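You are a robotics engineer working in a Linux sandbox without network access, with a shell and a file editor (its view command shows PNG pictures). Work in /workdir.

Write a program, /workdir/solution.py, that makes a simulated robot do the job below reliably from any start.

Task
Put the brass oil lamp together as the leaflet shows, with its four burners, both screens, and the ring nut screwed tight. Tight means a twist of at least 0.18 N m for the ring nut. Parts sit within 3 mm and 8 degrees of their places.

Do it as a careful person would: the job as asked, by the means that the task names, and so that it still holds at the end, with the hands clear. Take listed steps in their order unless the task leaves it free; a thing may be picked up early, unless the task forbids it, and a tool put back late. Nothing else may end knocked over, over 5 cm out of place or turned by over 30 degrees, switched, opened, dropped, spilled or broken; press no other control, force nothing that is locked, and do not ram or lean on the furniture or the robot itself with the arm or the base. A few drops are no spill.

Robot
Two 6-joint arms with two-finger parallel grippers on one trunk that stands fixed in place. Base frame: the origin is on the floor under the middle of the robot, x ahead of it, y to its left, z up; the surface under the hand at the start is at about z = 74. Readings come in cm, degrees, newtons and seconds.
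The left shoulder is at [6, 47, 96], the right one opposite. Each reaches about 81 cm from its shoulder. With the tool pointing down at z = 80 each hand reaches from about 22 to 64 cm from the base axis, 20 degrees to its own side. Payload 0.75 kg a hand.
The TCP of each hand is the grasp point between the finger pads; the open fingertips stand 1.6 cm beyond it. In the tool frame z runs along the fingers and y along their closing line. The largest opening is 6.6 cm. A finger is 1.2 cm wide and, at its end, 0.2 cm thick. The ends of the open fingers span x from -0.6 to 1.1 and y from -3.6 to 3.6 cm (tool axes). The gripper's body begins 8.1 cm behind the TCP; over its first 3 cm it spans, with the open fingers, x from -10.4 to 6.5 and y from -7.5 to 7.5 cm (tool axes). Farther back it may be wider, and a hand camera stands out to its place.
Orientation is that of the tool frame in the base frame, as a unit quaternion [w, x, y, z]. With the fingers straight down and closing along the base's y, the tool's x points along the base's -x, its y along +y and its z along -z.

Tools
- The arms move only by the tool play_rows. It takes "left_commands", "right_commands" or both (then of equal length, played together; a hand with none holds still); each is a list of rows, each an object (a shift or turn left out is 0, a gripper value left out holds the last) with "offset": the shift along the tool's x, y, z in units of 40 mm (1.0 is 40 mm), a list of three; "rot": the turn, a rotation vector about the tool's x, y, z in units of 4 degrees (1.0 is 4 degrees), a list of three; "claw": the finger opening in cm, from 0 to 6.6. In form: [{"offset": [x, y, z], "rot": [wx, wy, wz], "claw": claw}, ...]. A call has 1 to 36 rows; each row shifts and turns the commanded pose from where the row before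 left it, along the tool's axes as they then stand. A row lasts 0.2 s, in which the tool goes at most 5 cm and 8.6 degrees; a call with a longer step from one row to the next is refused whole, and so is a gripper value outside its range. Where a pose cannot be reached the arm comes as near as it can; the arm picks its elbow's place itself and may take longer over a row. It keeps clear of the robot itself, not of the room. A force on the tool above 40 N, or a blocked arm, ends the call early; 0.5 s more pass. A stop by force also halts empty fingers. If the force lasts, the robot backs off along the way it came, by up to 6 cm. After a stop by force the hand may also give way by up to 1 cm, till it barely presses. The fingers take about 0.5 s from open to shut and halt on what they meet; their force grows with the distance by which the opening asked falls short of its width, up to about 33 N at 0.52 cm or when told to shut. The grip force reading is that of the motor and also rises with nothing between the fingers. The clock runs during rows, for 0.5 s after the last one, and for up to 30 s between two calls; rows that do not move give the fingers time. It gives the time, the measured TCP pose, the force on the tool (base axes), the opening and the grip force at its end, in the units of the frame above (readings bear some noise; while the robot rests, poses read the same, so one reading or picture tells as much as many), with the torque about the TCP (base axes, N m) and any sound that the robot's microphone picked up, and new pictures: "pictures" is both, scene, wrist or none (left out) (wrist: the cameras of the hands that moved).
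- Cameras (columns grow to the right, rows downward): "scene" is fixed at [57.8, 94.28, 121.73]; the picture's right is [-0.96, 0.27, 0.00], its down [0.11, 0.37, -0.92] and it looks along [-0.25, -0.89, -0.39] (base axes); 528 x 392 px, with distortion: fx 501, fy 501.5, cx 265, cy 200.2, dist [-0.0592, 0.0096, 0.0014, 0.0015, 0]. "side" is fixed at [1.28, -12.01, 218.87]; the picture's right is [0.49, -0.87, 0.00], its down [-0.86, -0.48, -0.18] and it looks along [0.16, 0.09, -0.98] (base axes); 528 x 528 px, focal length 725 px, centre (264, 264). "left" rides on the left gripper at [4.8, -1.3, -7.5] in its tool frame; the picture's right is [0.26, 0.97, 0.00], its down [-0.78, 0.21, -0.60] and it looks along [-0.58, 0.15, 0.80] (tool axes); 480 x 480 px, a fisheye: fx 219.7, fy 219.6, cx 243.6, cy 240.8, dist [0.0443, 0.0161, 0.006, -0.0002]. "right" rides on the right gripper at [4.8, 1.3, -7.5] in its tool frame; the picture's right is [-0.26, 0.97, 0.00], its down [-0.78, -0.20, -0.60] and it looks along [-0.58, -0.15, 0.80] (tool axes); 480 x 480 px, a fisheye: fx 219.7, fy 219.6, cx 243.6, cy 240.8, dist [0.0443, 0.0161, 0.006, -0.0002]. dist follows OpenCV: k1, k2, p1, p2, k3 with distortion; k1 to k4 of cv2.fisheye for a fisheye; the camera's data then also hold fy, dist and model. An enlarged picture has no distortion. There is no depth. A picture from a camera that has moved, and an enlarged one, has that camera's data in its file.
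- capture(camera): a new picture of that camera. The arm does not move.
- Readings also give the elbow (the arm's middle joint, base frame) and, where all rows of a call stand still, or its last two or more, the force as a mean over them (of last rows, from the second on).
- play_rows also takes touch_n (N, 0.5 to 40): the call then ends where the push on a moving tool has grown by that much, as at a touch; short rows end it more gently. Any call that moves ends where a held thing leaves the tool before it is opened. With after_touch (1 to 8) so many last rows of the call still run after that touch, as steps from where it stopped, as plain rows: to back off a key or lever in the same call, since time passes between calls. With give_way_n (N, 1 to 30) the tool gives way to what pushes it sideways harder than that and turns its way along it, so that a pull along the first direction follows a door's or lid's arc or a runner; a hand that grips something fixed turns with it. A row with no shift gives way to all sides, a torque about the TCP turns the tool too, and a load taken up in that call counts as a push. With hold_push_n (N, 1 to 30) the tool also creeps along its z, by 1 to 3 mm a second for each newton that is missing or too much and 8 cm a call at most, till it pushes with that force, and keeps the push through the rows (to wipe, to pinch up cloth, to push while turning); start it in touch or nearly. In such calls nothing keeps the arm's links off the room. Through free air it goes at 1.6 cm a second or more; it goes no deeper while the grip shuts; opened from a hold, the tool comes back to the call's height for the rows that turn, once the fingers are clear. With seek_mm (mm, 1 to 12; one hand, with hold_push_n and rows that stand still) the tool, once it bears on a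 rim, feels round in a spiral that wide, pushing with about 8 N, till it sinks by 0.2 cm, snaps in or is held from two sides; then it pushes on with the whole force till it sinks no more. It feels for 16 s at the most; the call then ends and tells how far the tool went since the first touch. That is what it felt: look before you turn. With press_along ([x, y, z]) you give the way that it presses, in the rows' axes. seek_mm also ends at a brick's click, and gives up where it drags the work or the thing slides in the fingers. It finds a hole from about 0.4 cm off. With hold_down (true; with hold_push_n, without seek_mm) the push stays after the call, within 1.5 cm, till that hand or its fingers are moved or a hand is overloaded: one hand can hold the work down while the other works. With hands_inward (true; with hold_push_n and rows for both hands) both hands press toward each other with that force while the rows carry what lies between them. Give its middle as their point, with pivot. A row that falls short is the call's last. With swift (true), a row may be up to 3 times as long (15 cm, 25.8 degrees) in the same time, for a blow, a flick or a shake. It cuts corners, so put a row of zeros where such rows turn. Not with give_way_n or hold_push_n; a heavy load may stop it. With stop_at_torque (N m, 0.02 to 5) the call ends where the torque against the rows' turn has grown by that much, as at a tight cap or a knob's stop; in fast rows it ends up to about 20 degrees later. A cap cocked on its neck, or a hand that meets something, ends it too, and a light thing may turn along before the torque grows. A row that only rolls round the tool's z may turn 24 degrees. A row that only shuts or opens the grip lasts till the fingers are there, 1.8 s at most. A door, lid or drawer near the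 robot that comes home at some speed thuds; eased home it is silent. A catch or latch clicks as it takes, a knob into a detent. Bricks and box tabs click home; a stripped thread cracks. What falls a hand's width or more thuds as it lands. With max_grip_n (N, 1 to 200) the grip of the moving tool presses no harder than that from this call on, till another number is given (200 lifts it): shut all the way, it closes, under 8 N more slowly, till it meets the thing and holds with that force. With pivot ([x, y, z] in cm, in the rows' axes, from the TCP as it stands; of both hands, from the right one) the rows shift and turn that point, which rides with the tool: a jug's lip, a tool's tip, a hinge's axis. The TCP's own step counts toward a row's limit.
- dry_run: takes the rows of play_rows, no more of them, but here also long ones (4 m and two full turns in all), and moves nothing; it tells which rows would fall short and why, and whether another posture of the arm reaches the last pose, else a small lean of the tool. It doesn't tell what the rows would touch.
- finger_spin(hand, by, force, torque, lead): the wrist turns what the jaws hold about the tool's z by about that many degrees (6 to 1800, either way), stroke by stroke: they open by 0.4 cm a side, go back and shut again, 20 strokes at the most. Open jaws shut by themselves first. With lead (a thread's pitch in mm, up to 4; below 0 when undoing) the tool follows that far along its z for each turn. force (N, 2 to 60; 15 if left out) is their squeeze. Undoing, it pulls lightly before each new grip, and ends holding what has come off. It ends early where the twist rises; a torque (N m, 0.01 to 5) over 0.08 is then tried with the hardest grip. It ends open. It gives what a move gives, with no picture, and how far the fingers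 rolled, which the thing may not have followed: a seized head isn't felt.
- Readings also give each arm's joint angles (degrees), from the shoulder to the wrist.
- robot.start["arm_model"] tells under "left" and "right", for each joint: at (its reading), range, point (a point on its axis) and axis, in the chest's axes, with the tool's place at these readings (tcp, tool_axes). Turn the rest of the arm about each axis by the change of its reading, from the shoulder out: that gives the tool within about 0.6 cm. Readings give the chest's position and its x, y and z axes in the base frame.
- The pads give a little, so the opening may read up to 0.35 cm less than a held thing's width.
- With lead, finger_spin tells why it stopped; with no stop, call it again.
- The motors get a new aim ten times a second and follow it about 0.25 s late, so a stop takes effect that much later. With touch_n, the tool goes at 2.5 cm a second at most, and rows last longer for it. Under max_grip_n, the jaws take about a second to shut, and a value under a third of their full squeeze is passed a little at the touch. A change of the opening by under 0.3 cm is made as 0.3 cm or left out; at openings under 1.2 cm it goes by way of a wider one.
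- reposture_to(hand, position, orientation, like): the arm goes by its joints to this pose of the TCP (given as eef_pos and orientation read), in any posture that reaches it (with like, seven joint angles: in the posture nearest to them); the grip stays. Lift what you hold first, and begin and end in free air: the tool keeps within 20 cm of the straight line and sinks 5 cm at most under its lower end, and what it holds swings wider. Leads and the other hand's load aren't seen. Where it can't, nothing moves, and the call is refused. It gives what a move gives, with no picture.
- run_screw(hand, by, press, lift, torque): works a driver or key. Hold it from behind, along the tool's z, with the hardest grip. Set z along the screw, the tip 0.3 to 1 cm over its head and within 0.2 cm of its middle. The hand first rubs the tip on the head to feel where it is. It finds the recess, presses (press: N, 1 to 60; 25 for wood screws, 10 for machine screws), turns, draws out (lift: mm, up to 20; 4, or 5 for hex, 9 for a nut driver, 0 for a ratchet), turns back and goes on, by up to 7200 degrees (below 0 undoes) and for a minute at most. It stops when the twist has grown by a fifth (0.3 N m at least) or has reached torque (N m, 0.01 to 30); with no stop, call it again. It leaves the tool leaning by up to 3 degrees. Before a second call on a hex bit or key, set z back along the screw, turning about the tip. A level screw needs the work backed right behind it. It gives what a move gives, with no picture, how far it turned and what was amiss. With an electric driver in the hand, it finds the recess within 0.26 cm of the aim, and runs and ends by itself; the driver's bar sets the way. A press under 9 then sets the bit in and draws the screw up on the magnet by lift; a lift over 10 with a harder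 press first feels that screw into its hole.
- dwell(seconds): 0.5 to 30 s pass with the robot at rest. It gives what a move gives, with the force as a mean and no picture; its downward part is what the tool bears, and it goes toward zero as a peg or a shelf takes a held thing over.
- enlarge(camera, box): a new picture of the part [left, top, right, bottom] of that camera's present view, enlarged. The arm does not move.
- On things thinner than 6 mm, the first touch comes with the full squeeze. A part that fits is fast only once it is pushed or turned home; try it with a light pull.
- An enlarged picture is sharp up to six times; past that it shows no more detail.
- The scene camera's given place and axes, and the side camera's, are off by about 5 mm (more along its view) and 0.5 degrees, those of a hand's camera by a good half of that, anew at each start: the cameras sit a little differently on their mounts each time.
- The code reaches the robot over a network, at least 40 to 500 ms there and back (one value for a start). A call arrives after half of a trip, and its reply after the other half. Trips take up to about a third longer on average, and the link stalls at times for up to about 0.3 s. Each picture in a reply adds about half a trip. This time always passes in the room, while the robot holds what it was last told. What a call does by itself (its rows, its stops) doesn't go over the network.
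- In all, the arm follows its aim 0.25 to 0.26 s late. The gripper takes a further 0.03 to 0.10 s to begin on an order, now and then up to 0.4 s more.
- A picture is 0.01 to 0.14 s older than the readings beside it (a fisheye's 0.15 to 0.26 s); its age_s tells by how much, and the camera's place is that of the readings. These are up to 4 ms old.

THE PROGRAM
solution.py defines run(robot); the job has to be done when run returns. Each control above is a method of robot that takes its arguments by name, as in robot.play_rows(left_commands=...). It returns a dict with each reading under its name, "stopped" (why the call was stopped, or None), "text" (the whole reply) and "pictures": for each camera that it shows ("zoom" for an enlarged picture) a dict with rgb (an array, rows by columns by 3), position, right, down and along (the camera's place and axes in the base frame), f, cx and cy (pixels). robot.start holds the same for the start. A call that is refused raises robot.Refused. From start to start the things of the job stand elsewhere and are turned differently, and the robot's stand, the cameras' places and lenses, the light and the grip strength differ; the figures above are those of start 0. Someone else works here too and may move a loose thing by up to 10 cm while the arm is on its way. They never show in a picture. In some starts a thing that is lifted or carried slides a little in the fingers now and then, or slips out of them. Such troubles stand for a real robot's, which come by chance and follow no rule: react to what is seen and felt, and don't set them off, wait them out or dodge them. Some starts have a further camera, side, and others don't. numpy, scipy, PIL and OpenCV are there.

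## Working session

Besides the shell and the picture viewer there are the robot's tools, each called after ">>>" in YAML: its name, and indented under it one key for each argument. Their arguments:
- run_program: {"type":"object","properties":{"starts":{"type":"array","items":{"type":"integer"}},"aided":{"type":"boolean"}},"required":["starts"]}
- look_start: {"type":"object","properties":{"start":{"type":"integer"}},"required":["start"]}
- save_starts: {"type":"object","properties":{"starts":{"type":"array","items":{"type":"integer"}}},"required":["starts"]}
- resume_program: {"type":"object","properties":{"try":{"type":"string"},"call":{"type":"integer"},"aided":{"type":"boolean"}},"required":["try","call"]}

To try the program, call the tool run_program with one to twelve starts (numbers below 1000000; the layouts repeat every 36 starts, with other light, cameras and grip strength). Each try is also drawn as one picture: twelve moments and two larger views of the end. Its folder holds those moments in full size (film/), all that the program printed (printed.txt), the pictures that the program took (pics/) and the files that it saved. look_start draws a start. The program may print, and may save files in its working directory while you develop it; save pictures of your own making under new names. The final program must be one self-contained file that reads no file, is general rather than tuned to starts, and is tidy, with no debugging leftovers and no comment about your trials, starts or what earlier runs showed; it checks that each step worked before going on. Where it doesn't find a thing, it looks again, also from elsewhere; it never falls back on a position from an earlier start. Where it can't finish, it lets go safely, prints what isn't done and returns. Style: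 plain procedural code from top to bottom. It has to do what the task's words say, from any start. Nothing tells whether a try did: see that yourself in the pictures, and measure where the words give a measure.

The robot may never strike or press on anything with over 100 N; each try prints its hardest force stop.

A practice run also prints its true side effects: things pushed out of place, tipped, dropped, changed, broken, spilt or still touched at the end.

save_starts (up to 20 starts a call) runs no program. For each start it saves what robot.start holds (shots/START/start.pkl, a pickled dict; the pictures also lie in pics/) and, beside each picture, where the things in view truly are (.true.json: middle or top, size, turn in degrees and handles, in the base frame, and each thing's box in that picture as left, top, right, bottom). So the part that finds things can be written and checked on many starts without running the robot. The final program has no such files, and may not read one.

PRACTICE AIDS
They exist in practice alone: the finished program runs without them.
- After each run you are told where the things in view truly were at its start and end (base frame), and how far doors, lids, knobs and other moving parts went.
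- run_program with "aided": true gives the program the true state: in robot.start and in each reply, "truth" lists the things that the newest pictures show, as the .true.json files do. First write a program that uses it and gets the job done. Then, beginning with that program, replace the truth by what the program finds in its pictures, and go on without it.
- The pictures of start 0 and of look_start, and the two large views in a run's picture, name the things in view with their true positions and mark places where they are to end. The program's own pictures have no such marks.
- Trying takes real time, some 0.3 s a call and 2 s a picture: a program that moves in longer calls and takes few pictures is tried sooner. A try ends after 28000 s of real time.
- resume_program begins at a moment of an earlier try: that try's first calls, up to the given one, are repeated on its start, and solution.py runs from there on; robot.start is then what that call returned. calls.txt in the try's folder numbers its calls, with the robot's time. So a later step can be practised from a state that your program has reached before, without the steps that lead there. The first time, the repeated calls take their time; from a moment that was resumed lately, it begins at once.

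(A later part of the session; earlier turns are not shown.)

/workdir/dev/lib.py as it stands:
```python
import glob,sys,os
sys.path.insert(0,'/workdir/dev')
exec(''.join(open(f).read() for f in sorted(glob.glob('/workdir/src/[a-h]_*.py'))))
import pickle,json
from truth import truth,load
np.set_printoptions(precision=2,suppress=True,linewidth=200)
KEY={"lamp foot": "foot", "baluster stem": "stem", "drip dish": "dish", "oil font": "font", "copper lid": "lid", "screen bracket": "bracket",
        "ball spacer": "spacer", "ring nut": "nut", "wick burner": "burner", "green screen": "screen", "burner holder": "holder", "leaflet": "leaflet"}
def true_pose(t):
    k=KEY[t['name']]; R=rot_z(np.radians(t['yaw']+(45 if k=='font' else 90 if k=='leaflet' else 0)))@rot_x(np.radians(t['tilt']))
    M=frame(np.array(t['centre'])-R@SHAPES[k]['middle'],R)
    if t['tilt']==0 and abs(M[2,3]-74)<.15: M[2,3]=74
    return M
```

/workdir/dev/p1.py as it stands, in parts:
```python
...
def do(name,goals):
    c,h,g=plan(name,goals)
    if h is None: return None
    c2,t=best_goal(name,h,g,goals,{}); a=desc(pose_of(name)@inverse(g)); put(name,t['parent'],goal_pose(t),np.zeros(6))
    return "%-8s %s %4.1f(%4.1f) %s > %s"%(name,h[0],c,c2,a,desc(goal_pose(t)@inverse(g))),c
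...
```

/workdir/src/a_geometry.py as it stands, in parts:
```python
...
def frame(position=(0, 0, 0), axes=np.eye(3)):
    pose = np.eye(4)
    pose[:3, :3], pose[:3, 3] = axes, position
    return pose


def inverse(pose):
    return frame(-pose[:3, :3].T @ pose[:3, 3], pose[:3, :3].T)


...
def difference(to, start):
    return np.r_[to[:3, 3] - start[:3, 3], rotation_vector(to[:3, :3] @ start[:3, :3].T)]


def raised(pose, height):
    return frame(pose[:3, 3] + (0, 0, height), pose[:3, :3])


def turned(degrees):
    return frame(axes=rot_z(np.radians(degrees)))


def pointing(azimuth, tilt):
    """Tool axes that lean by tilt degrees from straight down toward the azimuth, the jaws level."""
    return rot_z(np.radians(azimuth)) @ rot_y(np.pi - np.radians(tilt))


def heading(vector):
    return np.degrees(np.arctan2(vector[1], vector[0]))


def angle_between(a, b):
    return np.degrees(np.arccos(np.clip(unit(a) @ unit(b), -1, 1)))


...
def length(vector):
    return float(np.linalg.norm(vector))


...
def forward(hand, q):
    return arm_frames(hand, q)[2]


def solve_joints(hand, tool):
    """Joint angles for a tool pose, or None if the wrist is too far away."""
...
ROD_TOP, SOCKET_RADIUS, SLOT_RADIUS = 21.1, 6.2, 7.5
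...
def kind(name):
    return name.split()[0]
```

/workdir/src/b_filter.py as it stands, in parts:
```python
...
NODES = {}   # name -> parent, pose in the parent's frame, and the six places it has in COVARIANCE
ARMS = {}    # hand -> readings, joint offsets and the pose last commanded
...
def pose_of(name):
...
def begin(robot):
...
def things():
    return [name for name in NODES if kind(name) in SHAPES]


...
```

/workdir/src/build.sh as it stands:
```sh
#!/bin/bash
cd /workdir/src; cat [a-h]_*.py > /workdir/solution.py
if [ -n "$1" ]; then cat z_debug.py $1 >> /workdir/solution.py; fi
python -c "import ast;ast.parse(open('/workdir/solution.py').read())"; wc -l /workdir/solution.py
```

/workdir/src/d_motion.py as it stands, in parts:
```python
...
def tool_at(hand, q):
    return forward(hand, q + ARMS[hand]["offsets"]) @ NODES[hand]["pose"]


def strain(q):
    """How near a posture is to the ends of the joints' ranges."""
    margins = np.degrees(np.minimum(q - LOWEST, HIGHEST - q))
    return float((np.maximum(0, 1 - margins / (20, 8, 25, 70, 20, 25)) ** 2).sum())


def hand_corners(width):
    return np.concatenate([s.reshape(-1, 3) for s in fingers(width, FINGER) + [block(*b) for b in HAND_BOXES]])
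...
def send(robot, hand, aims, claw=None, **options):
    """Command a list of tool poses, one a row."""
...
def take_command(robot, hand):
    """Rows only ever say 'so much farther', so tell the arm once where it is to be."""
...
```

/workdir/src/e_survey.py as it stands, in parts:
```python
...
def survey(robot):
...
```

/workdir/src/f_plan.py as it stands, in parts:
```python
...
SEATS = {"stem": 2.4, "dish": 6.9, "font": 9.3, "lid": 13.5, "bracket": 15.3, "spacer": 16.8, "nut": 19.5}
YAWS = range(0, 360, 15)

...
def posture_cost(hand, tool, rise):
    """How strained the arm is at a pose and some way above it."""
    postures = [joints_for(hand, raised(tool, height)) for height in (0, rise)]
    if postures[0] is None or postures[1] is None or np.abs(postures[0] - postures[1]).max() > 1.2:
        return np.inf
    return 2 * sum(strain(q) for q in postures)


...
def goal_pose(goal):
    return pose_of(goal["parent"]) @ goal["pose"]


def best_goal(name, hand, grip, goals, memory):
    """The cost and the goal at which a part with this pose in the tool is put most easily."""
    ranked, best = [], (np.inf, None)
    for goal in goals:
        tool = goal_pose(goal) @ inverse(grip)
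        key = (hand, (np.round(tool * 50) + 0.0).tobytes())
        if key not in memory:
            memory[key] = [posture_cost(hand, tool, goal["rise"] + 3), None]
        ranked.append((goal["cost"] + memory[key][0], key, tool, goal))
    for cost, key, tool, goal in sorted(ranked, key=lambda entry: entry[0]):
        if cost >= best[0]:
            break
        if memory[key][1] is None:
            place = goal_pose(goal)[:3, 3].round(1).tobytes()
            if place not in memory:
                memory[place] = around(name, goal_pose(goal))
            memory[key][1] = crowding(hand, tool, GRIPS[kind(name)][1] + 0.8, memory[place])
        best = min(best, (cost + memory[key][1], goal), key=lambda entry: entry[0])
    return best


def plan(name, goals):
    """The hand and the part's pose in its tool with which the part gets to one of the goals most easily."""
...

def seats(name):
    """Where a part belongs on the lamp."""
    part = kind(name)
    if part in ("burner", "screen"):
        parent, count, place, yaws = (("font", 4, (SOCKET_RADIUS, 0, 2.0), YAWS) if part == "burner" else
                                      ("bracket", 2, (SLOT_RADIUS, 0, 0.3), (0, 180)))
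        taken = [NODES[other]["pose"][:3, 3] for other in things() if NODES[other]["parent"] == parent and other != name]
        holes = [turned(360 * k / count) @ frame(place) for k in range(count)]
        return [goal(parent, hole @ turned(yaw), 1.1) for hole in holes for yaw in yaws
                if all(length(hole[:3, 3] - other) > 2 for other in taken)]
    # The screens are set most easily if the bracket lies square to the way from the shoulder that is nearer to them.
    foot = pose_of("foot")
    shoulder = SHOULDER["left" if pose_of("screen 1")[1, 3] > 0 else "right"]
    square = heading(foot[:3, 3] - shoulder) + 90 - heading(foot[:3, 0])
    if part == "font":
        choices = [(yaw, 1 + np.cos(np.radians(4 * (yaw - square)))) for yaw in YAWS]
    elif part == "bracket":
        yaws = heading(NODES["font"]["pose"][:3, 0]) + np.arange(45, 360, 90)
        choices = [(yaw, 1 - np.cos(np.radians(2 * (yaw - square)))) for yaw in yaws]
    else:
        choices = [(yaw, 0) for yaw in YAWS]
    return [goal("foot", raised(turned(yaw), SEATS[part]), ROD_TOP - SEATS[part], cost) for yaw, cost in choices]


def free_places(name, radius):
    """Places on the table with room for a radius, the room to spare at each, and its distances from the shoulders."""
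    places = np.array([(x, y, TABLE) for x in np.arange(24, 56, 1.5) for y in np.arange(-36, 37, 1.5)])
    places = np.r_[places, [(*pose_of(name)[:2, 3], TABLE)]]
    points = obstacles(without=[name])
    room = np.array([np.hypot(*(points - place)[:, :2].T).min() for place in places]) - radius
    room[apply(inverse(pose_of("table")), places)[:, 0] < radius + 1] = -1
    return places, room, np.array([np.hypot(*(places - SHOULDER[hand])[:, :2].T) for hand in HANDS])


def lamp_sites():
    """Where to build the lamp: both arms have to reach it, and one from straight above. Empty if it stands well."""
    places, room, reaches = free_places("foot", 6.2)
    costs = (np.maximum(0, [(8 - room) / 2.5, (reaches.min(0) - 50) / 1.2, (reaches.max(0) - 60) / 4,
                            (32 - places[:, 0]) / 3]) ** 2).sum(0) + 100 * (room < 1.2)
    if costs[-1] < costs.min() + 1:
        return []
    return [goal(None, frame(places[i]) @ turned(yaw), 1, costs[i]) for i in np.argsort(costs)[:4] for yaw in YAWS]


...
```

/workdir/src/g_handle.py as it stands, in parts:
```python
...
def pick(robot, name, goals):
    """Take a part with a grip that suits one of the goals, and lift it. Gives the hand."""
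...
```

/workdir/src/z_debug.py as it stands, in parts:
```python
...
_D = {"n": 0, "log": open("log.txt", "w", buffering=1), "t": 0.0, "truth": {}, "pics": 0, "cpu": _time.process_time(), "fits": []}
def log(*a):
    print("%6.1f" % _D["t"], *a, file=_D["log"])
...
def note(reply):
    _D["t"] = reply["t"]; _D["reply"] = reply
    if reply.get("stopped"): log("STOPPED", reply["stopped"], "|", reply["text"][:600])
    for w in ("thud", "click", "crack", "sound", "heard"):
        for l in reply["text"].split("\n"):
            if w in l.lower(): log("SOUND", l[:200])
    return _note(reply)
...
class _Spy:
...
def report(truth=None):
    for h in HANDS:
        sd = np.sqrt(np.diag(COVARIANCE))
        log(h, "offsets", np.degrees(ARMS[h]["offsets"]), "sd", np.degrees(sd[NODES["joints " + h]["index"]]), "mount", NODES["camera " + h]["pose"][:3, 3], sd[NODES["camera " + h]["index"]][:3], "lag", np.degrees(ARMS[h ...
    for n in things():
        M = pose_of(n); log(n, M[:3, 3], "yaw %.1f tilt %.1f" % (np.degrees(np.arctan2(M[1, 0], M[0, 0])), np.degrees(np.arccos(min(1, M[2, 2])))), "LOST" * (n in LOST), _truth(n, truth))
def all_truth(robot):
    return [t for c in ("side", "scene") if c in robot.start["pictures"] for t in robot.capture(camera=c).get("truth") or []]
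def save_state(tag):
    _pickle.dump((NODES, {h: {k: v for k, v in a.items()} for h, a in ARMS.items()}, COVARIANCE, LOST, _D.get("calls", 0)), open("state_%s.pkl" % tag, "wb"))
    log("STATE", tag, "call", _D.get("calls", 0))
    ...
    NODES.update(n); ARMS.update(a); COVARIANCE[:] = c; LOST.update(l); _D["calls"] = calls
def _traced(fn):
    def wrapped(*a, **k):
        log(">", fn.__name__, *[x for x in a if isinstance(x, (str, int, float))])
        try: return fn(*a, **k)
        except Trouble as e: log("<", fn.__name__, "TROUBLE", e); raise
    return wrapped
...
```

```bash
cd /workdir/src; python - <<'E'
p='f_plan.py'; s=open(p).read()
a=s.index('def seats(name)'); b=s.index('def free_places')
s=s[:a]+'''def on_rod(part, yaw, cost=0.0):
    return goal("foot", raised(turned(yaw), SEATS[part]), ROD_TOP - SEATS[part], cost)


def bracket_cost(yaw):
    """How hard it is to set the bracket, and later both screens, with the bracket at a yaw."""
    ways = [on_rod("bracket", yaw + turn) for turn in (0, 180)]
    slots = [[goal("foot", way["pose"] @ SLOT @ turned(turn), 1.1) for turn in (0, 180)] for way in ways]
    return min(15, plan("bracket", ways)[0]) + sum(min(15, plan("screen 1", goals)[0]) for goals in slots)


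def seats(name):
    """The goals that a part has on the lamp."""
    part = kind(name)
    if part in ("burner", "screen"):
        parent, count, place, yaws = ("font", 4, SOCKET, YAWS) if part == "burner" else ("bracket", 2, SLOT, (0, 180))
        taken = [NODES[other]["pose"][:3, 3] for other in things() if NODES[other]["parent"] == parent and other != name]
        holes = [turned(360 * k / count) @ place for k in range(count)]
        return [goal(parent, hole @ turned(yaw), 1.1) for hole in holes for yaw in yaws
                if all(length(hole[:3, 3] - other) > 2 for other in taken)]
    if part == "font":
        costs = np.array([bracket_cost(yaw + 45) for yaw in range(0, 180, 15)]).reshape(2, 6).min(0)
        return [on_rod(part, yaw, costs[yaw % 90 // 15]) for yaw in YAWS]
    if part == "bracket":
        yaws = heading(NODES["font"]["pose"][:3, 0]) + np.array([45, 135])
        return [on_rod(part, yaw + turn, cost) for yaw, cost in zip(yaws, map(bracket_cost, yaws)) for turn in (0, 180)]
    return [on_rod(part, yaw) for yaw in YAWS]


'''+s[b:]
s=s.replace('''YAWS = range''','''SOCKET, SLOT = frame((SOCKET_RADIUS, 0, 2.0)), frame((SLOT_RADIUS, 0, 0.3))
YAWS = range''')
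s=s.replace('''    costs = (np.maximum(0, [(8 - room) / 2.5, (reaches.min(0) - 50) / 1.2, (reaches.max(0) - 60) / 4,
                            (32 - places[:, 0]) / 3]) ** 2).sum(0) + 100 * (room < 1.2)
''','''    for_screens = reaches[0 if pose_of("screen 1")[1, 3] > 0 else 1]
    costs = (np.maximum(0, [(8 - room) / 2.5, (reaches.min(0) - 50) / 1.2, (reaches.max(0) - 62) / 4,
                            (for_screens - 55) / 4, (32 - places[:, 0]) / 3]) ** 2).sum(0) + 100 * (room < 1.2)
''')
s=s.replace('''    return 2 * sum(strain(q) for q in postures)
''','''    return 2 * sum(strain(q) for q in postures)
''')
s=s.replace('''    ranked, best = [], (np.inf, None)
    for goal in goals:
        tool = goal_pose(goal) @ inverse(grip)
''','''    ranked, best, ungrip = [], (np.inf, None), inverse(grip)
    for goal in goals:
        tool = goal_pose(goal) @ ungrip
''')
s=s.replace('''        if cost >= best[0]:
            break
        cost += crowding''','''        if cost + min(goal["cost"] for goal in goals) >= best[0]:
            break
        cost += crowding''')
open(p,'w').write(s)
p='d_motion.py'; s=open(p).read()
s=s.replace('''    """How near a posture is to the ends of the joints' ranges."""''','''    """How near a posture is to the ends of the joints' ranges, and how far the wrist is twisted."""''')
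s=s.replace('''** 2).sum())


def hand_corners''','''** 2).sum() + 0.1 * (q[3] ** 2 + q[5] ** 2))


def hand_corners''')
open(p,'w').write(s)
E
cd ../dev; sed -i "s/    c2,t=best_goal(name,h,g,goals,{});/    c-=min(x['cost'] for x in goals); c2,t=best_goal(name,h,g,goals,{});/" p1.py
(C=5 python p1.py $(seq 0 17) > /tmp/a.txt & C=5 python p1.py $(seq 18 35) > /tmp/b.txt; wait); cat /tmp/a.txt /tmp/b.txt
```

```text
0 foot [27.6 -0.4] > [27.6 -0.4] 15s
     stem     l  8.2( 2.4) az-135 t 55  > az-146 t 55 
     dish     l  6.5( 2.6) az-120 t 45  > az-102 t 45 
1 foot [52.6  7.1] > [28.5  1.5] 14s
     dish     l  6.1( 2.5) az-120 t 45  > az -99 t 45 
2 foot [38.2  9.9] > [31.5  7.5] 14s
     dish     l  6.3( 2.7) az-105 t 45  > az -92 t 45 
     bracket  r  5.4( 9.3) az  61 t 25  > az  15 t 25 
3 foot [51.1  3.4] > [42.  9.] 16s
     dish     l  5.3( 2.4) az-120 t 45  > az  -1 t 45 
     bracket  r  7.8(16.1) az  80 t 50  > az 105 t 50 
     screen 2 r  5.1( 1.4) az   3 t 50  > az  30 t 50 
4 foot [49.  1.] > [45.   7.5] 25s
     stem     r  5.3( 1.7) az   0 t 55  > az  17 t 55 
     dish     l  5.5( 2.3) az-120 t 45  > az -12 t 45 
     burner 4 r  5.4( 3.2) az  75 t 50  > az  74 t 50 
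     bracket  l  7.2(13.8) az  57 t 35  > az -60 t 35 
5 foot [47.2  4.6] > [43.5  9. ] 21s
     stem     l  5.5( 2.3) az-120 t 55  > az  44 t 55 
     dish     l  5.5( 2.4) az-105 t 45  > az -15 t 45 
     burner 3 via FAIL
     burner 3 FAIL
     bracket  r  6.6(15.5) az 133 t 45  > az  90 t 45 
6 foot [45.8  4.6] > [34.5  4.5] 12s
     stem     l  5.1( 2.4) az-150 t 55  > az-146 t 55 
     dish     l  5.4( 2.5) az  75 t 45  > az -91 t 45 
     bracket via FAIL
     bracket FAIL
     VIA screen 2 r  7.1( 8.8) az  16 t 10  > az  15 t 10 
     screen 2 FAIL
7 foot [36.5  0. ] > [36.  6.] 14s
     dish     l  5.5( 2.5) az-120 t 45  > az -94 t 45 
     burner 4 r  6.0( 2.4) az  45 t 50  > az 108 t 50 
8 foot [49.3  9.8] > [40.5 10.5] 13s
     dish     l  5.9( 2.6) az 105 t 45  > az -84 t 45 
     bracket  r  7.3(14.3) az  77 t 50  > az 105 t 50 
9 foot [51.6 -6.8] > [31.5  4.5] 17s
     dish     l  5.7( 2.5) az  75 t 45  > az-101 t 45 
10 foot [52.9  2.9] > [34.5 -1.5] 16s
     stem     l  5.1( 2.1) az  75 t 55  > az  15 t 55 
     dish     l  5.4( 2.2) az  90 t 45  > az -27 t 45 
     bracket  r  5.4( 8.2) az 107 t 20  > az  -0 t 20 
11 foot [53.4  5.4] > [37.5 13.5] 21s
     stem     r  5.1( 1.6) az   0 t 55  > az  28 t 55 
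     dish     l  5.9( 2.7) az  75 t 45  > az   1 t 45 
     VIA burner 4 r  0.6( 1.6) az  30 t 10  > az  62 t 10 
     bracket  r  9.1(17.3) az -22 t 50  > az 105 t 50 
12 foot [38.8  3.8] > [36.  -7.5] 15s
13 foot [43.5  9. ] > [37.5  7.5] 17s
     stem     r  7.0( 3.9) az 120 t 50  > az 102 t 50 
     dish     l  6.2( 2.5) az -90 t 45  > az -15 t 45 
     screen 2 l  6.3( 1.5) az  -1 t 55  > az-120 t 55 
14 foot [56.7  7.6] > [ 43.5 -30. ] 38s
     VIA dish     l  2.6( 7.8) az  -0 t  5  > az -22 t  5 
     dish FAIL
     VIA font     l  0.3(17.0) az -15 t 20  > az -30 t 20 
     font FAIL
     VIA burner 3 r  0.2( 0.1) az  15 t 20  > az  70 t 20 
     VIA burner 4 r  0.6( 0.4) az  45 t 35  > az  46 t 35 
     VIA lid      l  2.2( 0.9) az -15 t 10  > az -59 t 10 
15 foot [38.4  6.1] > [36.  6.] 11s
     dish     l  6.1( 2.5) az 105 t 45  > az -18 t 45 
16 foot [39.2  9. ] > [34.5  6. ] 14s
     dish     l  5.6( 2.5) az  75 t 45  > az -22 t 45 
     bracket  r  5.3( 8.2) az -59 t 25  > az 105 t 25 
17 foot [40.7 -2.9] > [30.  3.] 25s
     dish     l  5.8( 2.7) az-135 t 45  > az-109 t 45 
18 foot [27.1 -4.3] > [31.5 -4.5] 23s
     stem     l  5.4( 2.2) az-120 t 55  > az-128 t 55 
     dish     l  6.2( 2.1) az-120 t 45  > az -26 t 45 
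19 foot [40.6  7.7] > [33.   7.5] 13s
     stem     l  7.1( 2.6) az-165 t 55  > az-136 t 55 
     dish     l  5.9( 2.6) az-105 t 45  > az -96 t 45 
20 foot [42.   5.8] > [40.5  9. ] 13s
     stem     l  5.5( 2.3) az-120 t 55  > az-141 t 55 
     dish     l  6.0( 2.5) az-105 t 45  > az  -8 t 45 
21 foot [54.6  4.6] > [42.   7.5] 18s
     dish     l  5.3( 2.3) az-120 t 45  > az -81 t 45 
     bracket  r  8.1(15.0) az 118 t 40  > az  15 t 40 
22 foot [36.8  2.6] > [31.5  3. ] 11s
     dish     l  5.8( 2.5) az  75 t 45  > az -95 t 45 
     bracket  r  5.6( 8.8) az  77 t 40  > az 105 t 40 
23 foot [30.3  4.6] > [30.3  4.6] 18s
     dish     l  5.7( 2.6) az  60 t 45  > az-108 t 45 
24 foot [36.4 -2.1] > [30.  -1.5] 12s
     dish     l  5.8( 2.5) az  75 t 45  > az-100 t 45 
25 foot [50.4  5.7] > [40.5  9. ] 18s
     dish     l  5.7( 2.5) az  75 t 45  > az  10 t 45 
     burner 4 r  7.0( 4.0) az 120 t 50  > az  92 t 50 
     bracket  r  8.8(14.3) az-117 t 45  > az  15 t 45 
     spacer via FAIL
     spacer FAIL
26 foot [50.1 -1.8] > [ 33. -21.] 11s
     dish     l  6.0( 2.3) az-105 t 55  > az -50 t 55 
     lid      l  5.4( 2.1) az  45 t 50  > az -72 t 50 
     bracket  r  6.9(10.3) az  57 t 40  > az  75 t 40 
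27 foot [34.8  9.9] > [34.8  9.9] 17s
     dish     l  5.9( 2.7) az 105 t 45  > az  -6 t 45 
     bracket  r  6.9(12.8) az -29 t 30  > az  97 t 30 
28 foot [39.9 -9.3] > [31.5 -7.5] 11s
     dish     l  5.5( 2.1) az  75 t 45  > az -31 t 45 
29 foot [39.7 10.7] > [37.5  7.5] 16s
     stem     l  7.1( 2.4) az-105 t 55  > az-140 t 55 
     dish     l  5.9( 2.5) az 105 t 45  > az -14 t 45 
     bracket  l  5.6( 9.5) az -65 t 15  > az   0 t 15 
     screen 2 l  8.1( 1.5) az  -2 t 55  > az-120 t 55 
30 foot [41.9  5.4] > [39.  6.] 14s
     stem     l  8.6( 4.6) az  -0 t 50  > az  36 t 50 
     dish     l  5.9( 2.4) az  75 t 45  > az -84 t 45 
     bracket  r  5.5( 9.7) az  56 t 35  > az 105 t 35 
     VIA screen 2 r  9.0( 3.5) az 177 t 15F > az-150 t 15F
     screen 2 r  6.0( 3.2) az-150 t 30F > az  45 t 30F
31 foot [46.7  0. ] > [30.  3.] 17s
     dish     l  5.9( 2.7) az-120 t 45  > az -98 t 45 
32 foot [52.4  2.7] > [34.5 19.5] 22s
     dish     l  6.2( 3.1) az-105 t 45  > az   2 t 45 
     VIA burner 3 r  0.6( 1.0) az  15 t 10  > az  88 t 10 
     VIA burner 4 r  0.4( 0.9) az  30 t 15  > az  62 t 15 
     bracket  r 16.4(36.8) az  70 t 50  > az  60 t 50 
     VIA screen 1 r  0.3( 3.1) az   0 t 15  > az  60 t 15 
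     VIA screen 2 r  0.3( 3.1) az   0 t 15  > az  60 t 15 
33 foot [45.6 -1.8] > [31.5 12. ] 15s
     stem     r  8.9( 3.6) az  90 t 50  > az  26 t 50 
     dish     l  6.0( 2.9) az-120 t 45  > az  18 t 45 
     bracket  l  5.8(11.8) az -53 t 40  > az   0 t 40 
34 foot [52.4  0.1] > [30.   7.5] 17s
     stem     l  6.0( 2.6) az-105 t 55  > az-150 t 55 
     dish     l  6.5( 2.9) az  90 t 45  > az-116 t 45 
     bracket  r  6.0( 9.8) az -55 t 25  > az 120 t 25 
35 foot [41.7  3. ] > [37.5  6. ] 13s
     stem     r  5.2( 2.0) az  45 t 55  > az 109 t 55 
     dish     l  6.0( 2.5) az  60 t 45  > az  -6 t 45 
     spacer   l  7.0( 1.1) az -30 t 30  > az -48 t 30 
```

```bash
cd /workdir/src; cat > x_t1.py <<'E'
ORDER = ["stem", "dish", "font", "burner 1", "burner 2", "burner 3", "burner 4", "lid", "bracket", "spacer"]
def run(robot):
    robot = _Spy(robot)
    try:
        begin(robot); survey(robot); save_state("survey"); log("table", pose_of("table")[:3, 3], heading(pose_of("table")[:3, 0]))
        sites = lamp_sites()
        if sites: place(robot, pick(robot, "foot", sites), "foot", sites); save_state("foot")
        for name in ORDER[:4]:
            goals = seats(name)
            place(robot, pick(robot, name, goals), name, goals); save_state(name.replace(" ", ""))
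    except Exception: print(_tb.format_exc()[-900:])
    report(all_truth(robot))
    print("t", _D["t"], "pics", _D["pics"], "cpu", _time.process_time() - _D["cpu"])
E
python - <<'E'
p='z_debug.py'; s=open(p).read()
s=s.replace('''    _D["t"] = reply["t"]; _D["reply"] = reply
''','''    _D["t"] = reply["t"]; _D["reply"] = reply
''')
s=s.replace('''def _traced(fn):''','''_jaws = jaws
def jaws(robot, hand, width, **k):
    r = _jaws(robot, hand, width, **k); log("  jaws", hand, width, "->", r[hand + "_gripper_width"], r[hand + "_gripper_force"], r[hand + "_wrist_force"]); return r
_follow = follow
def follow(robot, hand, path, speed, claw=None, free=True, **k):
    r = _follow(robot, hand, path, speed, claw, free, **k); T = pose_of(hand); d = difference(T, tool_at(hand, path[-1]))
    log("  move", hand, "call", _D.get("calls", 0), T[:3, 3], "az %.0f tilt %.0f" % (heading(T[:3, 2]), angle_between(T[:3, 2], np.array([0, 0, -1.0]))), "miss", d[:3], "%.1f" % np.degrees(length(d[3:])), "F", r[hand + "_wrist_force"], "w", r[hand + "_gripper_width"]); return r
def _traced(fn):''')
open(p,'w').write(s)
E
./build.sh x_t1.py
```

```text
1483 /workdir/solution.py
```

>>> run_program:
  starts: [0,1]
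  aided: true

```text
start 0: the program ran to its end; ended at 112 s after 110 calls; force stops 0; side effects: lamp foot is still touched; picture: runs/011_start0/film.png
truly, at the start (base frame, cm): lamp foot middle [27.6, -0.4, 84.5], turned -89.0 degrees; baluster stem middle [20.4, 19.4, 76.2], turned -78.0 degrees; drip dish middle [30.9, 36.5, 75.2], turned 148.0 degrees; oil font middle [37.8, 18.6, 76.1], turned -2.0 degrees; wick burner middle [43.1, 4.8, 75.6], turned 166.0 degrees; wick burner middle [34.1, 9.1, 75.6], turned 20.0 degrees; wick burner middle [28.4, 14.6, 75.6], turned 82.0 degrees; wick burner middle [42.6, -31.1, 75.6], turned -30.0 degrees; copper lid middle [49.7, 27.9, 74.9], turned -88.0 degrees; screen bracket middle [26.5, -29.0, 74.7], turned 12.0 degrees; ball spacer middle [52.0, -27.6, 75.4], turned 48.0 degrees; green screen middle [37.1, -12.7, 78.2], turned -87.0 degrees; green screen middle [37.4, -18.7, 78.2], turned -87.0 degrees; ring nut middle [39.4, -2.5, 74.9], turned -165.0 degrees; burner holder middle [31.5, -15.7, 74.8], turned -87.0 degrees; leaflet middle [69.3, 0.9, 87.3], turned -76.0 degrees
truly, at the end (base frame, cm): lamp foot middle [25.4, 3.8, 97.6], turned -92.0 degrees; baluster stem middle [20.4, 19.4, 76.2], turned -78.0 degrees; drip dish middle [30.9, 36.5, 75.2], turned 148.0 degrees; oil font middle [37.8, 18.6, 76.1], turned -2.0 degrees; wick burner middle [43.1, 4.8, 75.6], turned 166.0 degrees; wick burner middle [34.1, 9.1, 75.6], turned 20.0 degrees; wick burner middle [28.4, 14.6, 75.6], turned 82.0 degrees; wick burner middle [42.6, -31.1, 75.6], turned -30.0 degrees; copper lid middle [49.7, 27.9, 74.9], turned -88.0 degrees; screen bracket middle [26.5, -29.0, 74.7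], turned 12.0 degrees; ball spacer middle [52.0, -27.6, 75.4], turned 48.0 degrees; green screen middle [37.1, -12.7, 78.2], turned -87.0 degrees; green screen middle [37.4, -18.7, 78.2], turned -87.0 degrees; ring nut middle [39.4, -2.5, 74.9], turned -165.0 degrees; burner holder middle [31.5, -15.7, 74.8], turned -87.0 degrees
Traceback (most recent call last):
  File "solution.py", line 1477, in run
    if sites: place(robot, pick(robot, "foot", sites), "foot", sites); save_state("foot")
              ~~~~~^^^^^^^^^^^^^^^^^^^^^^^^^^^^^^^^^^^^^^^^^^^^^^^^^^
  File "solution.py", line 1466, in wrapped
    try: return fn(*a, **k)
                ~~^^^^^^^^^
  File "solution.py", line 1348, in place
    travel(robot, hand, above)
    ~~~~~~^^^^^^^^^^^^^^^^^^^^
  File "solution.py", line 820, in travel
    must(follow(robot, hand, route(hand, q), 11 if held(hand) else 16, claw))
    ~~~~^^^^^^^^^^^^^^^^^^^^^^^^^^^^^^^^^^^^^^^^^^^^^^^^^^^^^^^^^^^^^^^^^^^^^
  File "solution.py", line 808, in must
    raise Trouble("the arm was stopped: %s" % reply["stopped"])
<run_path>.Trouble: the arm was stopped: stopped in row 13 (right hand): the arm was blocked; the commanded pose is now the measured one

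t 111.5 pics 78 cpu 35.849342942

start 1: the program ran to its end; ended at 114 s after 99 calls; force stops 0; side effects: lamp foot is still touched; picture: runs/011_start1/film.png
truly, at the start (base frame, cm): lamp foot middle [52.6, 7.1, 84.5], turned -7.0 degrees; baluster stem middle [35.8, 7.2, 76.2], turned -141.0 degrees; drip dish middle [34.1, 37.7, 75.2], turned 84.0 degrees; oil font middle [52.3, 24.0, 76.1], turned 41.0 degrees; wick burner middle [31.7, 26.5, 75.6], turned -160.0 degrees; wick burner middle [36.1, -23.0, 75.6], turned -147.0 degrees; wick burner middle [46.2, -22.5, 75.6], turned -129.0 degrees; wick burner middle [42.0, -0.9, 75.6], turned 38.0 degrees; copper lid middle [55.2, 47.1, 74.9], turned -86.0 degrees; screen bracket middle [57.6, -13.3, 74.7], turned -116.0 degrees; ball spacer middle [48.8, -17.4, 75.4], turned 151.0 degrees; green screen middle [39.5, -8.0, 78.2], turned -76.0 degrees; green screen middle [40.9, -13.8, 78.2], turned -76.0 degrees; ring nut middle [38.7, -31.7, 74.9], turned 142.0 degrees; burner holder middle [34.6, -12.0, 74.8], turned -76.0 degrees
truly, at the end (base frame, cm): lamp foot middle [57.6, 11.9, 85.0], turned -4.0 degrees; baluster stem middle [35.8, 7.2, 76.2], turned -141.0 degrees; drip dish middle [34.1, 37.7, 75.2], turned 84.0 degrees; oil font middle [52.3, 24.0, 76.1], turned 41.0 degrees; wick burner middle [31.7, 26.5, 75.6], turned -160.0 degrees; wick burner middle [36.1, -23.0, 75.6], turned -147.0 degrees; wick burner middle [46.2, -22.5, 75.6], turned -129.0 degrees; wick burner middle [42.0, -0.9, 75.6], turned 38.0 degrees; copper lid middle [55.2, 47.1, 74.9], turned -86.0 degrees; screen bracket middle [57.6, -13.3, 74.7], turned -116.0 degrees; ball spacer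 middle [48.8, -17.4, 75.4], turned 151.0 degrees; green screen middle [39.5, -8.0, 78.2], turned -76.0 degrees; green screen middle [40.9, -13.8, 78.2], turned -76.0 degrees; ring nut middle [38.7, -31.7, 74.9], turned 142.0 degrees; leaflet middle [76.8, 6.3, 87.3], turned -90.0 degrees; burner holder middle [34.6, -12.0, 74.8], turned -76.0 degrees
Traceback (most recent call last):
  File "solution.py", line 1477, in run
    if sites: place(robot, pick(robot, "foot", sites), "foot", sites); save_state("foot")
              ~~~~~^^^^^^^^^^^^^^^^^^^^^^^^^^^^^^^^^^^^^^^^^^^^^^^^^^
  File "solution.py", line 1466, in wrapped
    try: return fn(*a, **k)
                ~~^^^^^^^^^
  File "solution.py", line 1348, in place
    travel(robot, hand, above)
    ~~~~~~^^^^^^^^^^^^^^^^^^^^
  File "solution.py", line 820, in travel
    must(follow(robot, hand, route(hand, q), 11 if held(hand) else 16, claw))
    ~~~~^^^^^^^^^^^^^^^^^^^^^^^^^^^^^^^^^^^^^^^^^^^^^^^^^^^^^^^^^^^^^^^^^^^^^
  File "solution.py", line 808, in must
    raise Trouble("the arm was stopped: %s" % reply["stopped"])
<run_path>.Trouble: the arm was stopped: stopped in row 6 (left hand): the arm was blocked; the commanded pose is now the measured one

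t 113.2 pics 64 cpu 32.197729525
```

```bash
cd /workdir; for s in 0 1; do grep -A4 "left offsets" runs/011_start$s/log.txt | head -2 | cut -c1-260; sed -n '/STATE survey/,/offsets/p' runs/011_start$s/log.txt | cut -c1-420 | head -40; done
```

```text
 111.5 left offsets [ 0.08  0.1  -0.33  0.29  1.19 -0.33] sd [0.22 0.3  0.42 0.16 0.27 0.34] mount [ 5.18 -0.91 -7.5 ] [0.03 0.03 0.06] lag [[0.01, -1.27, -0.86, -0.17, -0.12, -0.2], [0.13, -0.28, 0.28, 0.21, 0.04, 0.05]]
 111.5 right offsets [ 0.11 -0.12 -0.23 -0.56  1.27  2.31] sd [0.18 0.25 0.36 0.14 0.24 0.3 ] mount [ 4.91  1.18 -7.38] [0.03 0.03 0.06] lag [[-0.08, -3.5, -1.44, -0.24, -0.17, -0.37], [0.09, -0.27, -0.39, 0.47, 0.15, 0.3]]
  79.7 STATE survey call 82
  79.7 table [41.4  0.  74. ] -3.0000000000000004
  79.7 > pick foot
  87.9   move right call 83 [27.11 -0.67 98.87] az 60 tilt 28 miss [-0.05 -0.18 -1.38] 1.8 F [5.8, 11.3, 1.4] w 2.75
  87.9   fit f046 pic 64 right foot: e0.16 f0.46 s7.2 n193 BAD
  87.9 > scan right
  87.9   fit f047 pic 66 right dish: e0.76 f0.96 s2.0 n194
  87.9      -> dish at [30.75 36.79 74.  ] moved [ 0.03  0.07 -0.  ] [0. 0. 0.] true [30.9, 36.5, 75.2] yaw 148.0 tilt 0 err [-0.15  0.29 -0.  ]
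  87.9   fit f048 pic 67 right font: e0.79 f0.98 s2.2 n299
  87.9      -> font at [37.56 18.67 74.  ] moved [ 0.05 -0.05 -0.  ] [ 0.   -0.02  0.04] true [37.8, 18.6, 76.1] yaw -2.0 tilt 0 err [-0.25  0.07 -0.  ]
  87.9   fit f049 pic 68 right nut: e0.81 f0.92 s1.5 n251
  87.9      -> nut at [39.95 -5.35 75.51] moved [ 0.03 -0.03 -0.02] [0.05 0.02 0.02] true [39.4, -2.5, 74.9] yaw -165.0 tilt 101 err [-0.22 -0.    0.02]
  87.9   fit f050 pic 69 right stem: e0.74 f0.86 s2.3 n217
  87.9      -> stem at [20.23 19.59 74.  ] moved [ 0.13 -0.05 -0.  ] [ 0.   -0.01 -0.  ] true [20.4, 19.4, 76.2] yaw -78.0 tilt 0 err [-0.17  0.19  0.05]
  87.9   fit f051 pic 70 right lid: e0.78 f0.79 s2.2 n126
  87.9      -> lid at [49.58 28.03 74.  ] moved [ 0.02 -0.03 -0.  ] [ 0.   -0.02 -0.  ] true [49.7, 27.9, 74.9] yaw -88.0 tilt 0 err [-0.12  0.13  0.  ]
  87.9   fit f052 pic 71 right burner 2: e0.74 f0.68 s1.1 n106
  87.9      -> burner 2 at [28.16 14.73 73.99] moved [ 0.01 -0.03 -0.01] [-0. -0. -0.] true [28.4, 14.6, 75.6] yaw 82.0 tilt 0 err [-0.24  0.13 -0.01]
  87.9   fit f053 pic 72 right foot guess: e0.83 f0.99 s0.7 n212
  93.2   move right call 93 [ 23.25   6.16 100.08] az 75 tilt 30 miss [-0.2  -0.14 -0.04] 0.1 F [-4.1, -11.6, -3.4] w 2.75
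  93.2   fit f054 pic 73 right foot: e0.84 f0.99 s0.6 n184
  93.2      -> foot at [23.37  6.4  74.  ] moved [-0.12 -0.14  0.  ] [-0.01 -0.02 -0.  ] true [23.8, 6.3, 84.5] yaw -86.0 tilt 0 err [-0.43  0.1   0.05]
  95.8   move right call 95 [23.28  6.06 95.45] az 75 tilt 30 miss [-0.03 -0.12 -0.19] 0.4 F [0.6, 2.7, 5.4] w 2.75
  96.8   move right call 96 [23.45  6.46 95.81] az 75 tilt 30 miss [0.14 0.27 0.17] 0.4 F [-3.1, -5.1, 1.0] w 2.75
  97.8   move right call 97 [23.37  6.33 95.56] az 75 tilt 30 miss [ 0.06  0.13 -0.09] 0.2 F [3.3, 12.0, -0.6] w 2.75
  98.8   move right call 98 [23.34  6.25 95.51] az 75 tilt 30 miss [ 0.03  0.06 -0.14] 0.2 F [3.7, 12.9, -0.3] w 2.75
  99.8   move right call 99 [23.32  6.21 95.48] az 75 tilt 30 miss [ 0.01  0.02 -0.17] 0.3 F [4.0, 10.9, -2.2] w 2.75
  99.8   fit f055 pic 74 right foot: e0.83 f0.99 s1.0 n222
  99.8      -> foot at [23.39  6.38 74.  ] moved [ 0.02 -0.01  0.  ] [-0.01 -0.01 -0.  ] true [23.8, 6.3, 84.5] yaw -86.0 tilt 0 err [-0.42  0.09  0.05]
 101.7   move right call 101 [23.31  6.01 93.6 ] az 75 tilt 30 miss [-0.01 -0.17 -0.14] 0.2 F [1.5, 1.7, 4.8] w 2.75
 102.7   move right call 102 [23.35  6.12 93.73] az 75 tilt 30 miss [ 0.03 -0.06 -0.02] 0.2 F [-4.5, -11.8, -0.9] w 2.75
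 102.7   fit f056 pic 75 right foot: e0.83 f0.98 s0.9 n233
 102.7      -> foot at [23.39  6.39 74.  ] moved [ 0.01  0.01 -0.  ] [ 0.   -0.01 -0.  ] true [23.8, 6.3, 84.5] yaw -86.0 tilt 0 err [-0.41  0.09  0.05]
 104.3   move right call 104 [23.34  6.11 93.18] az 75 tilt 30 miss [ 0.01 -0.07  0.03] 0.3 F [-0.2, 2.2, 4.5] w 2.75
 105.3   jaws right 0 -> 0.7 33.2 [0.1, 1.1, 6.5]
 107.5   move right call 106 [23.16  5.64 94.27] az 75 tilt 27 miss [-0.18 -0.46 -2.89] 3.3 F [1.5, 3.2, -20.3] w 0.67
 107.5   fit f057 pic 76 right foot: e0.62 f0.76 s3.0 n206
 107.5      -> foot at [23.02  5.28 75.01] moved [ 0.12  0.41 -0.1 ] [0.1  0.14 0.02] true [23.6, 5.6, 85.6] yaw -86.0 tilt 2 err [-0.37  0.24 -0.05]
 107.5 > place right foot
 111.5 STOPPED stopped in row 13 (right hand): the arm was blocked; the commanded pose is now the measured one | t: 111.5
 113.2 left offsets [ 0.44 -0.07  0.04 -0.57 -1.54  1.53] sd [0.17 0.25 0.4  0.14 0.26 0.28] mount [ 4.79 -1.01 -7.41] [0.03 0.03 0.06] lag [[-0.09, -2.54, -1.68, -0.11, -0.23, -0.12], [0.11, -0.6, -0.29, 0.16, 0.21, 0.05]]
 113.2 right offsets [ 1.77  1.23 -1.95 -4.27 -1.56  3.56] sd [0.21 0.32 0.45 0.16 0.29 0.34] mount [ 4.68  1.34 -7.16] [0.03 0.03 0.06] lag [[-0.04, -1.41, -1.21, -0.09, 0.03, -0.2], [0.01, -0.1, 0.47, 0.28, 0.35, -0.01]]
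  79.3 STATE survey call 71
  79.3 table [21.8  0.  74. ] 1.0
  79.3 > pick foot
  88.1   move left call 72 [53.04  7.65 99.88] az -45 tilt 30 miss [-0.06  0.01 -0.28] 0.5 F [-13.3, 11.7, -3.7] w 2.77
  88.1   fit f057 pic 53 left foot: e0.14 f0.47 s6.5 n311 BAD
  88.1 > scan left
  88.1   fit f058 pic 55 left bracket: e0.83 f1.00 s2.4 n228
  88.1      -> bracket at [ 58.55 -12.8   74.  ] moved [-0.01  0.02  0.  ] [-0.01  0.01 -0.05] true [57.6, -13.3, 74.7] yaw -116.0 tilt 0 err [0.95 0.5  0.05]
  88.1   fit f059 pic 56 left spacer: e0.79 f1.00 s0.7 n139
  88.1      -> spacer at [ 49.78 -17.05  74.01] moved [ 0.   -0.01  0.  ] [0.   0.01 0.  ] true [48.8, -17.4, 75.4] yaw 151.0 tilt 0 err [ 0.98  0.35 -0.04]
  88.1   fit f060 pic 57 left burner 3: e0.74 f0.76 s0.5 n57
  88.1      -> burner 3 at [ 47.24 -22.24  73.99] moved [ 0.  0. -0.] [-0.  0.  0.] true [46.2, -22.5, 75.6] yaw -129.0 tilt 0 err [ 1.04  0.26 -0.01]
  88.1   fit f061 pic 58 left foot guess: e0.84 f0.98 s0.8 n212
  92.7   move left call 79 [ 60.63  10.62 100.16] az -30 tilt 35 miss [ 0.02 -0.15  0.01] 0.1 F [-17.4, 13.6, -5.8] w 2.77
  92.7   fit f062 pic 59 left foot: e0.84 f1.00 s1.0 n257
  92.7      -> foot at [60.92 10.44 74.  ] moved [ 0.02 -0.2   0.  ] [-0.02  0.03  0.  ] true [60.3, 10.1, 84.5] yaw -4.0 tilt 0 err [0.62 0.34 0.05]
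  95.4   move left call 81 [60.73 10.74 95.75] az -30 tilt 35 miss [0.08 0.16 0.12] 0.3 F [3.7, -3.9, 5.3] w 2.77
  96.4   move left call 82 [60.64 10.53 95.36] az -30 tilt 35 miss [-0.02 -0.07 -0.27] 0.1 F [6.2, -3.9, 3.8] w 2.77
  97.5   move left call 83 [60.56 10.5  95.49] az -31 tilt 35 miss [-0.1  -0.1  -0.14] 0.5 F [-13.3, 8.4, -4.2] w 2.77
  98.5   move left call 84 [60.66 10.59 95.53] az -30 tilt 35 miss [ 0.  -0.  -0.1] 0.2 F [-1.7, 1.3, 0.2] w 2.77
  98.5   fit f063 pic 60 left foot: e0.84 f0.99 s1.1 n218
  98.5      -> foot at [60.93 10.44 74.  ] moved [ 0.01 -0.01  0.  ] [-0.01  0.   -0.01] true [60.3, 10.1, 84.5] yaw -4.0 tilt 0 err [0.63 0.34 0.05]
 100.6   move left call 86 [60.63 10.6  93.97] az -30 tilt 35 miss [-0.04  0.01  0.23] 0.4 F [2.8, -2.4, 4.5] w 2.77
 101.6   move left call 87 [60.65 10.72 93.57] az -30 tilt 35 miss [-0.02  0.12 -0.16] 0.3 F [-14.9, 11.4, -2.1] w 2.77
 102.7   move left call 88 [60.66 10.55 93.56] az -30 tilt 35 miss [-0.01 -0.04 -0.17] 0.4 F [-16.3, 12.5, -3.2] w 2.77
 103.7   move left call 89 [60.67 10.55 93.55] az -30 tilt 35 miss [-0.   -0.04 -0.17] 0.4 F [2.4, -1.3, 0.8] w 2.77
 104.7   move left call 90 [60.63 10.63 93.25] az -30 tilt 35 miss [-0.04  0.04 -0.49] 0.4 F [8.6, -6.7, 0.4] w 2.77
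 104.7   fit f064 pic 61 left foot: e0.84 f0.98 s0.8 n246
 104.7      -> foot at [60.93 10.44 74.  ] moved [ 0.    0.01 -0.  ] [-0.01 -0.   -0.01] true [60.3, 10.1, 84.5] yaw -4.0 tilt 0 err [0.64 0.35 0.05]
 106.2   move left call 92 [60.67 10.6  93.34] az -30 tilt 35 miss [-0.  -0.   0.2] 0.2 F [12.5, -8.5, 2.5] w 2.77
 107.2   move left call 93 [60.65 10.61 93.04] az -30 tilt 35 miss [-0.02  0.01 -0.09] 0.1 F [11.9, -8.2, 2.5] w 2.77
 108.3   jaws left 0 -> 0.68 32.6 [0.7, 0.2, 0.6]
 110.5   move left call 95 [60.22 10.92 94.47] az -30 tilt 32 miss [-0.44  0.29 -2.57] 2.8 F [-14.0, 9.3, -16.9] w 0.68
 110.5   fit f065 pic 62 left foot: e0.56 f0.75 s2.1 n217
 110.5      -> foot at [59.95 11.05 75.38] moved [ 0.24 -0.17 -0.06] [-0.07  0.4  -0.23] true [59.7, 10.6, 86.0] yaw -4.0 tilt 2 err [ 0.76  0.19 -0.08]
 110.5 > place left foot
 113.2 STOPPED stopped in row 6 (left hand): the arm was blocked; the commanded pose is now the measured one | t: 113.2
left_eef_pos: [58.05, 11.85, 93.31]
left_orientation: [0.206, 0.244, 0.946, -0.053]
left_wrist_force: [10.5, -6.9, 8.8]
```

```bash
cd /workdir/src; cat > x_j1.py <<'E'
def run(robot):
    robot = _Spy(robot); out = []
    begin(robot); hand = "left"; arm = ARMS[hand]
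    q0 = solve_joints(hand, frame((40, 8, 102), pointing(-45, 40)))
    follow(robot, hand, [q0], 12); take_command(robot, hand); q0 = arm["joints"].copy()
    def go(d, rows=1, tag=0):
        a = solve_joints(hand, arm["command"]); b = q0 + np.radians(d)
        r = send(robot, hand, [forward(hand, q) for q in np.linspace(a, b, rows + 1)[1:]])
        out.append((tag, np.degrees(b - q0), np.degrees(arm["joints"] - q0), r[hand + "_wrist_force"], r["t"]))
    for a in list(np.arange(0, 1.6, 0.15)) + list(np.arange(1.5, -1.6, -0.15)) + list(np.arange(-1.5, 1.6, 0.15)): go(np.full(6, a))
    for tag, rows in ((1, 1), (2, 3), (3, 6)):
        for a in (-1.0, 1.0, -1.2, 1.2, -1.5, 1.5, -3, 3): go(np.full(6, a), rows, tag)
    for k in range(4): go(np.full(6, 3.0), 1, 4)
    _pickle.dump(out, open("j.pkl", "wb"))
E
./build.sh x_j1.py
```

```text
1484 /workdir/solution.py
```

>>> run_program:
  starts: [0,1]
  aided: true

```text
start 0: the program ran to its end; ended at 83 s after 83 calls; force stops 0; side effects: none; picture: runs/012_start0/film.png
truly, at the start (base frame, cm): lamp foot middle [27.6, -0.4, 84.5], turned -89.0 degrees; baluster stem middle [20.4, 19.4, 76.2], turned -78.0 degrees; drip dish middle [30.9, 36.5, 75.2], turned 148.0 degrees; oil font middle [37.8, 18.6, 76.1], turned -2.0 degrees; wick burner middle [43.1, 4.8, 75.6], turned 166.0 degrees; wick burner middle [34.1, 9.1, 75.6], turned 20.0 degrees; wick burner middle [28.4, 14.6, 75.6], turned 82.0 degrees; wick burner middle [42.6, -31.1, 75.6], turned -30.0 degrees; copper lid middle [49.7, 27.9, 74.9], turned -88.0 degrees; screen bracket middle [26.5, -29.0, 74.7], turned 12.0 degrees; ball spacer middle [52.0, -27.6, 75.4], turned 48.0 degrees; green screen middle [37.1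, -12.7, 78.2], turned -87.0 degrees; green screen middle [37.4, -18.7, 78.2], turned -87.0 degrees; ring nut middle [39.4, -2.5, 74.9], turned -165.0 degrees; burner holder middle [31.5, -15.7, 74.8], turned -87.0 degrees; leaflet middle [69.3, 0.9, 87.3], turned -76.0 degrees
truly, at the end (base frame, cm): lamp foot middle [27.6, -0.4, 84.5], turned -89.0 degrees; baluster stem middle [20.4, 19.4, 76.2], turned -78.0 degrees; drip dish middle [30.9, 36.5, 75.2], turned 148.0 degrees; oil font middle [37.8, 18.6, 76.1], turned -2.0 degrees; wick burner middle [43.1, 4.8, 75.6], turned 166.0 degrees; wick burner middle [34.1, 9.1, 75.6], turned 20.0 degrees; wick burner middle [28.4, 14.6, 75.6], turned 82.0 degrees; wick burner middle [42.6, -31.1, 75.6], turned -30.0 degrees; copper lid middle [49.7, 27.9, 74.9], turned -88.0 degrees; screen bracket middle [26.5, -29.0, 74.7], turned 12.0 degrees; ball spacer middle [52.0, -27.6, 75.4], turned 48.0 degrees; green screen middle [37.1, -12.7, 78.2], turned -87.0 degrees; green screen middle [37.4, -18.7, 78.2], turned -87.0 degrees; ring nut middle [39.4, -2.5, 74.9], turned -165.0 degrees; burner holder middle [31.5, -15.7, 74.8], turned -87.0 degrees; leaflet middle [69.3, 0.9, 87.3], turned -76.0 degrees

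start 1: the program ran to its end; ended at 86 s after 83 calls; force stops 0; side effects: none; picture: runs/012_start1/film.png
truly, at the start (base frame, cm): lamp foot middle [52.6, 7.1, 84.5], turned -7.0 degrees; baluster stem middle [35.8, 7.2, 76.2], turned -141.0 degrees; drip dish middle [34.1, 37.7, 75.2], turned 84.0 degrees; oil font middle [52.3, 24.0, 76.1], turned 41.0 degrees; wick burner middle [31.7, 26.5, 75.6], turned -160.0 degrees; wick burner middle [36.1, -23.0, 75.6], turned -147.0 degrees; wick burner middle [46.2, -22.5, 75.6], turned -129.0 degrees; wick burner middle [42.0, -0.9, 75.6], turned 38.0 degrees; copper lid middle [55.2, 47.1, 74.9], turned -86.0 degrees; screen bracket middle [57.6, -13.3, 74.7], turned -116.0 degrees; ball spacer middle [48.8, -17.4, 75.4], turned 151.0 degrees; green screen middle [39.5, -8.0, 78.2], turned -76.0 degrees; green screen middle [40.9, -13.8, 78.2], turned -76.0 degrees; ring nut middle [38.7, -31.7, 74.9], turned 142.0 degrees; burner holder middle [34.6, -12.0, 74.8], turned -76.0 degrees
truly, at the end (base frame, cm): lamp foot middle [52.6, 7.1, 84.5], turned -7.0 degrees; baluster stem middle [35.8, 7.2, 76.2], turned -141.0 degrees; drip dish middle [34.1, 37.7, 75.2], turned 84.0 degrees; oil font middle [52.3, 24.0, 76.1], turned 41.0 degrees; wick burner middle [31.7, 26.5, 75.6], turned -160.0 degrees; wick burner middle [36.1, -23.0, 75.6], turned -147.0 degrees; wick burner middle [46.2, -22.5, 75.6], turned -129.0 degrees; wick burner middle [42.0, -0.9, 75.6], turned 38.0 degrees; copper lid middle [55.2, 47.1, 74.9], turned -86.0 degrees; screen bracket middle [57.6, -13.3, 74.7], turned -116.0 degrees; ball spacer middle [48.8, -17.4, 75.4], turned 151.0 degrees; green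 screen middle [39.5, -8.0, 78.2], turned -76.0 degrees; green screen middle [40.9, -13.8, 78.2], turned -76.0 degrees; ring nut middle [38.7, -31.7, 74.9], turned 142.0 degrees; burner holder middle [34.6, -12.0, 74.8], turned -76.0 degrees; leaflet middle [76.8, 6.3, 87.3], turned -90.0 degrees
```

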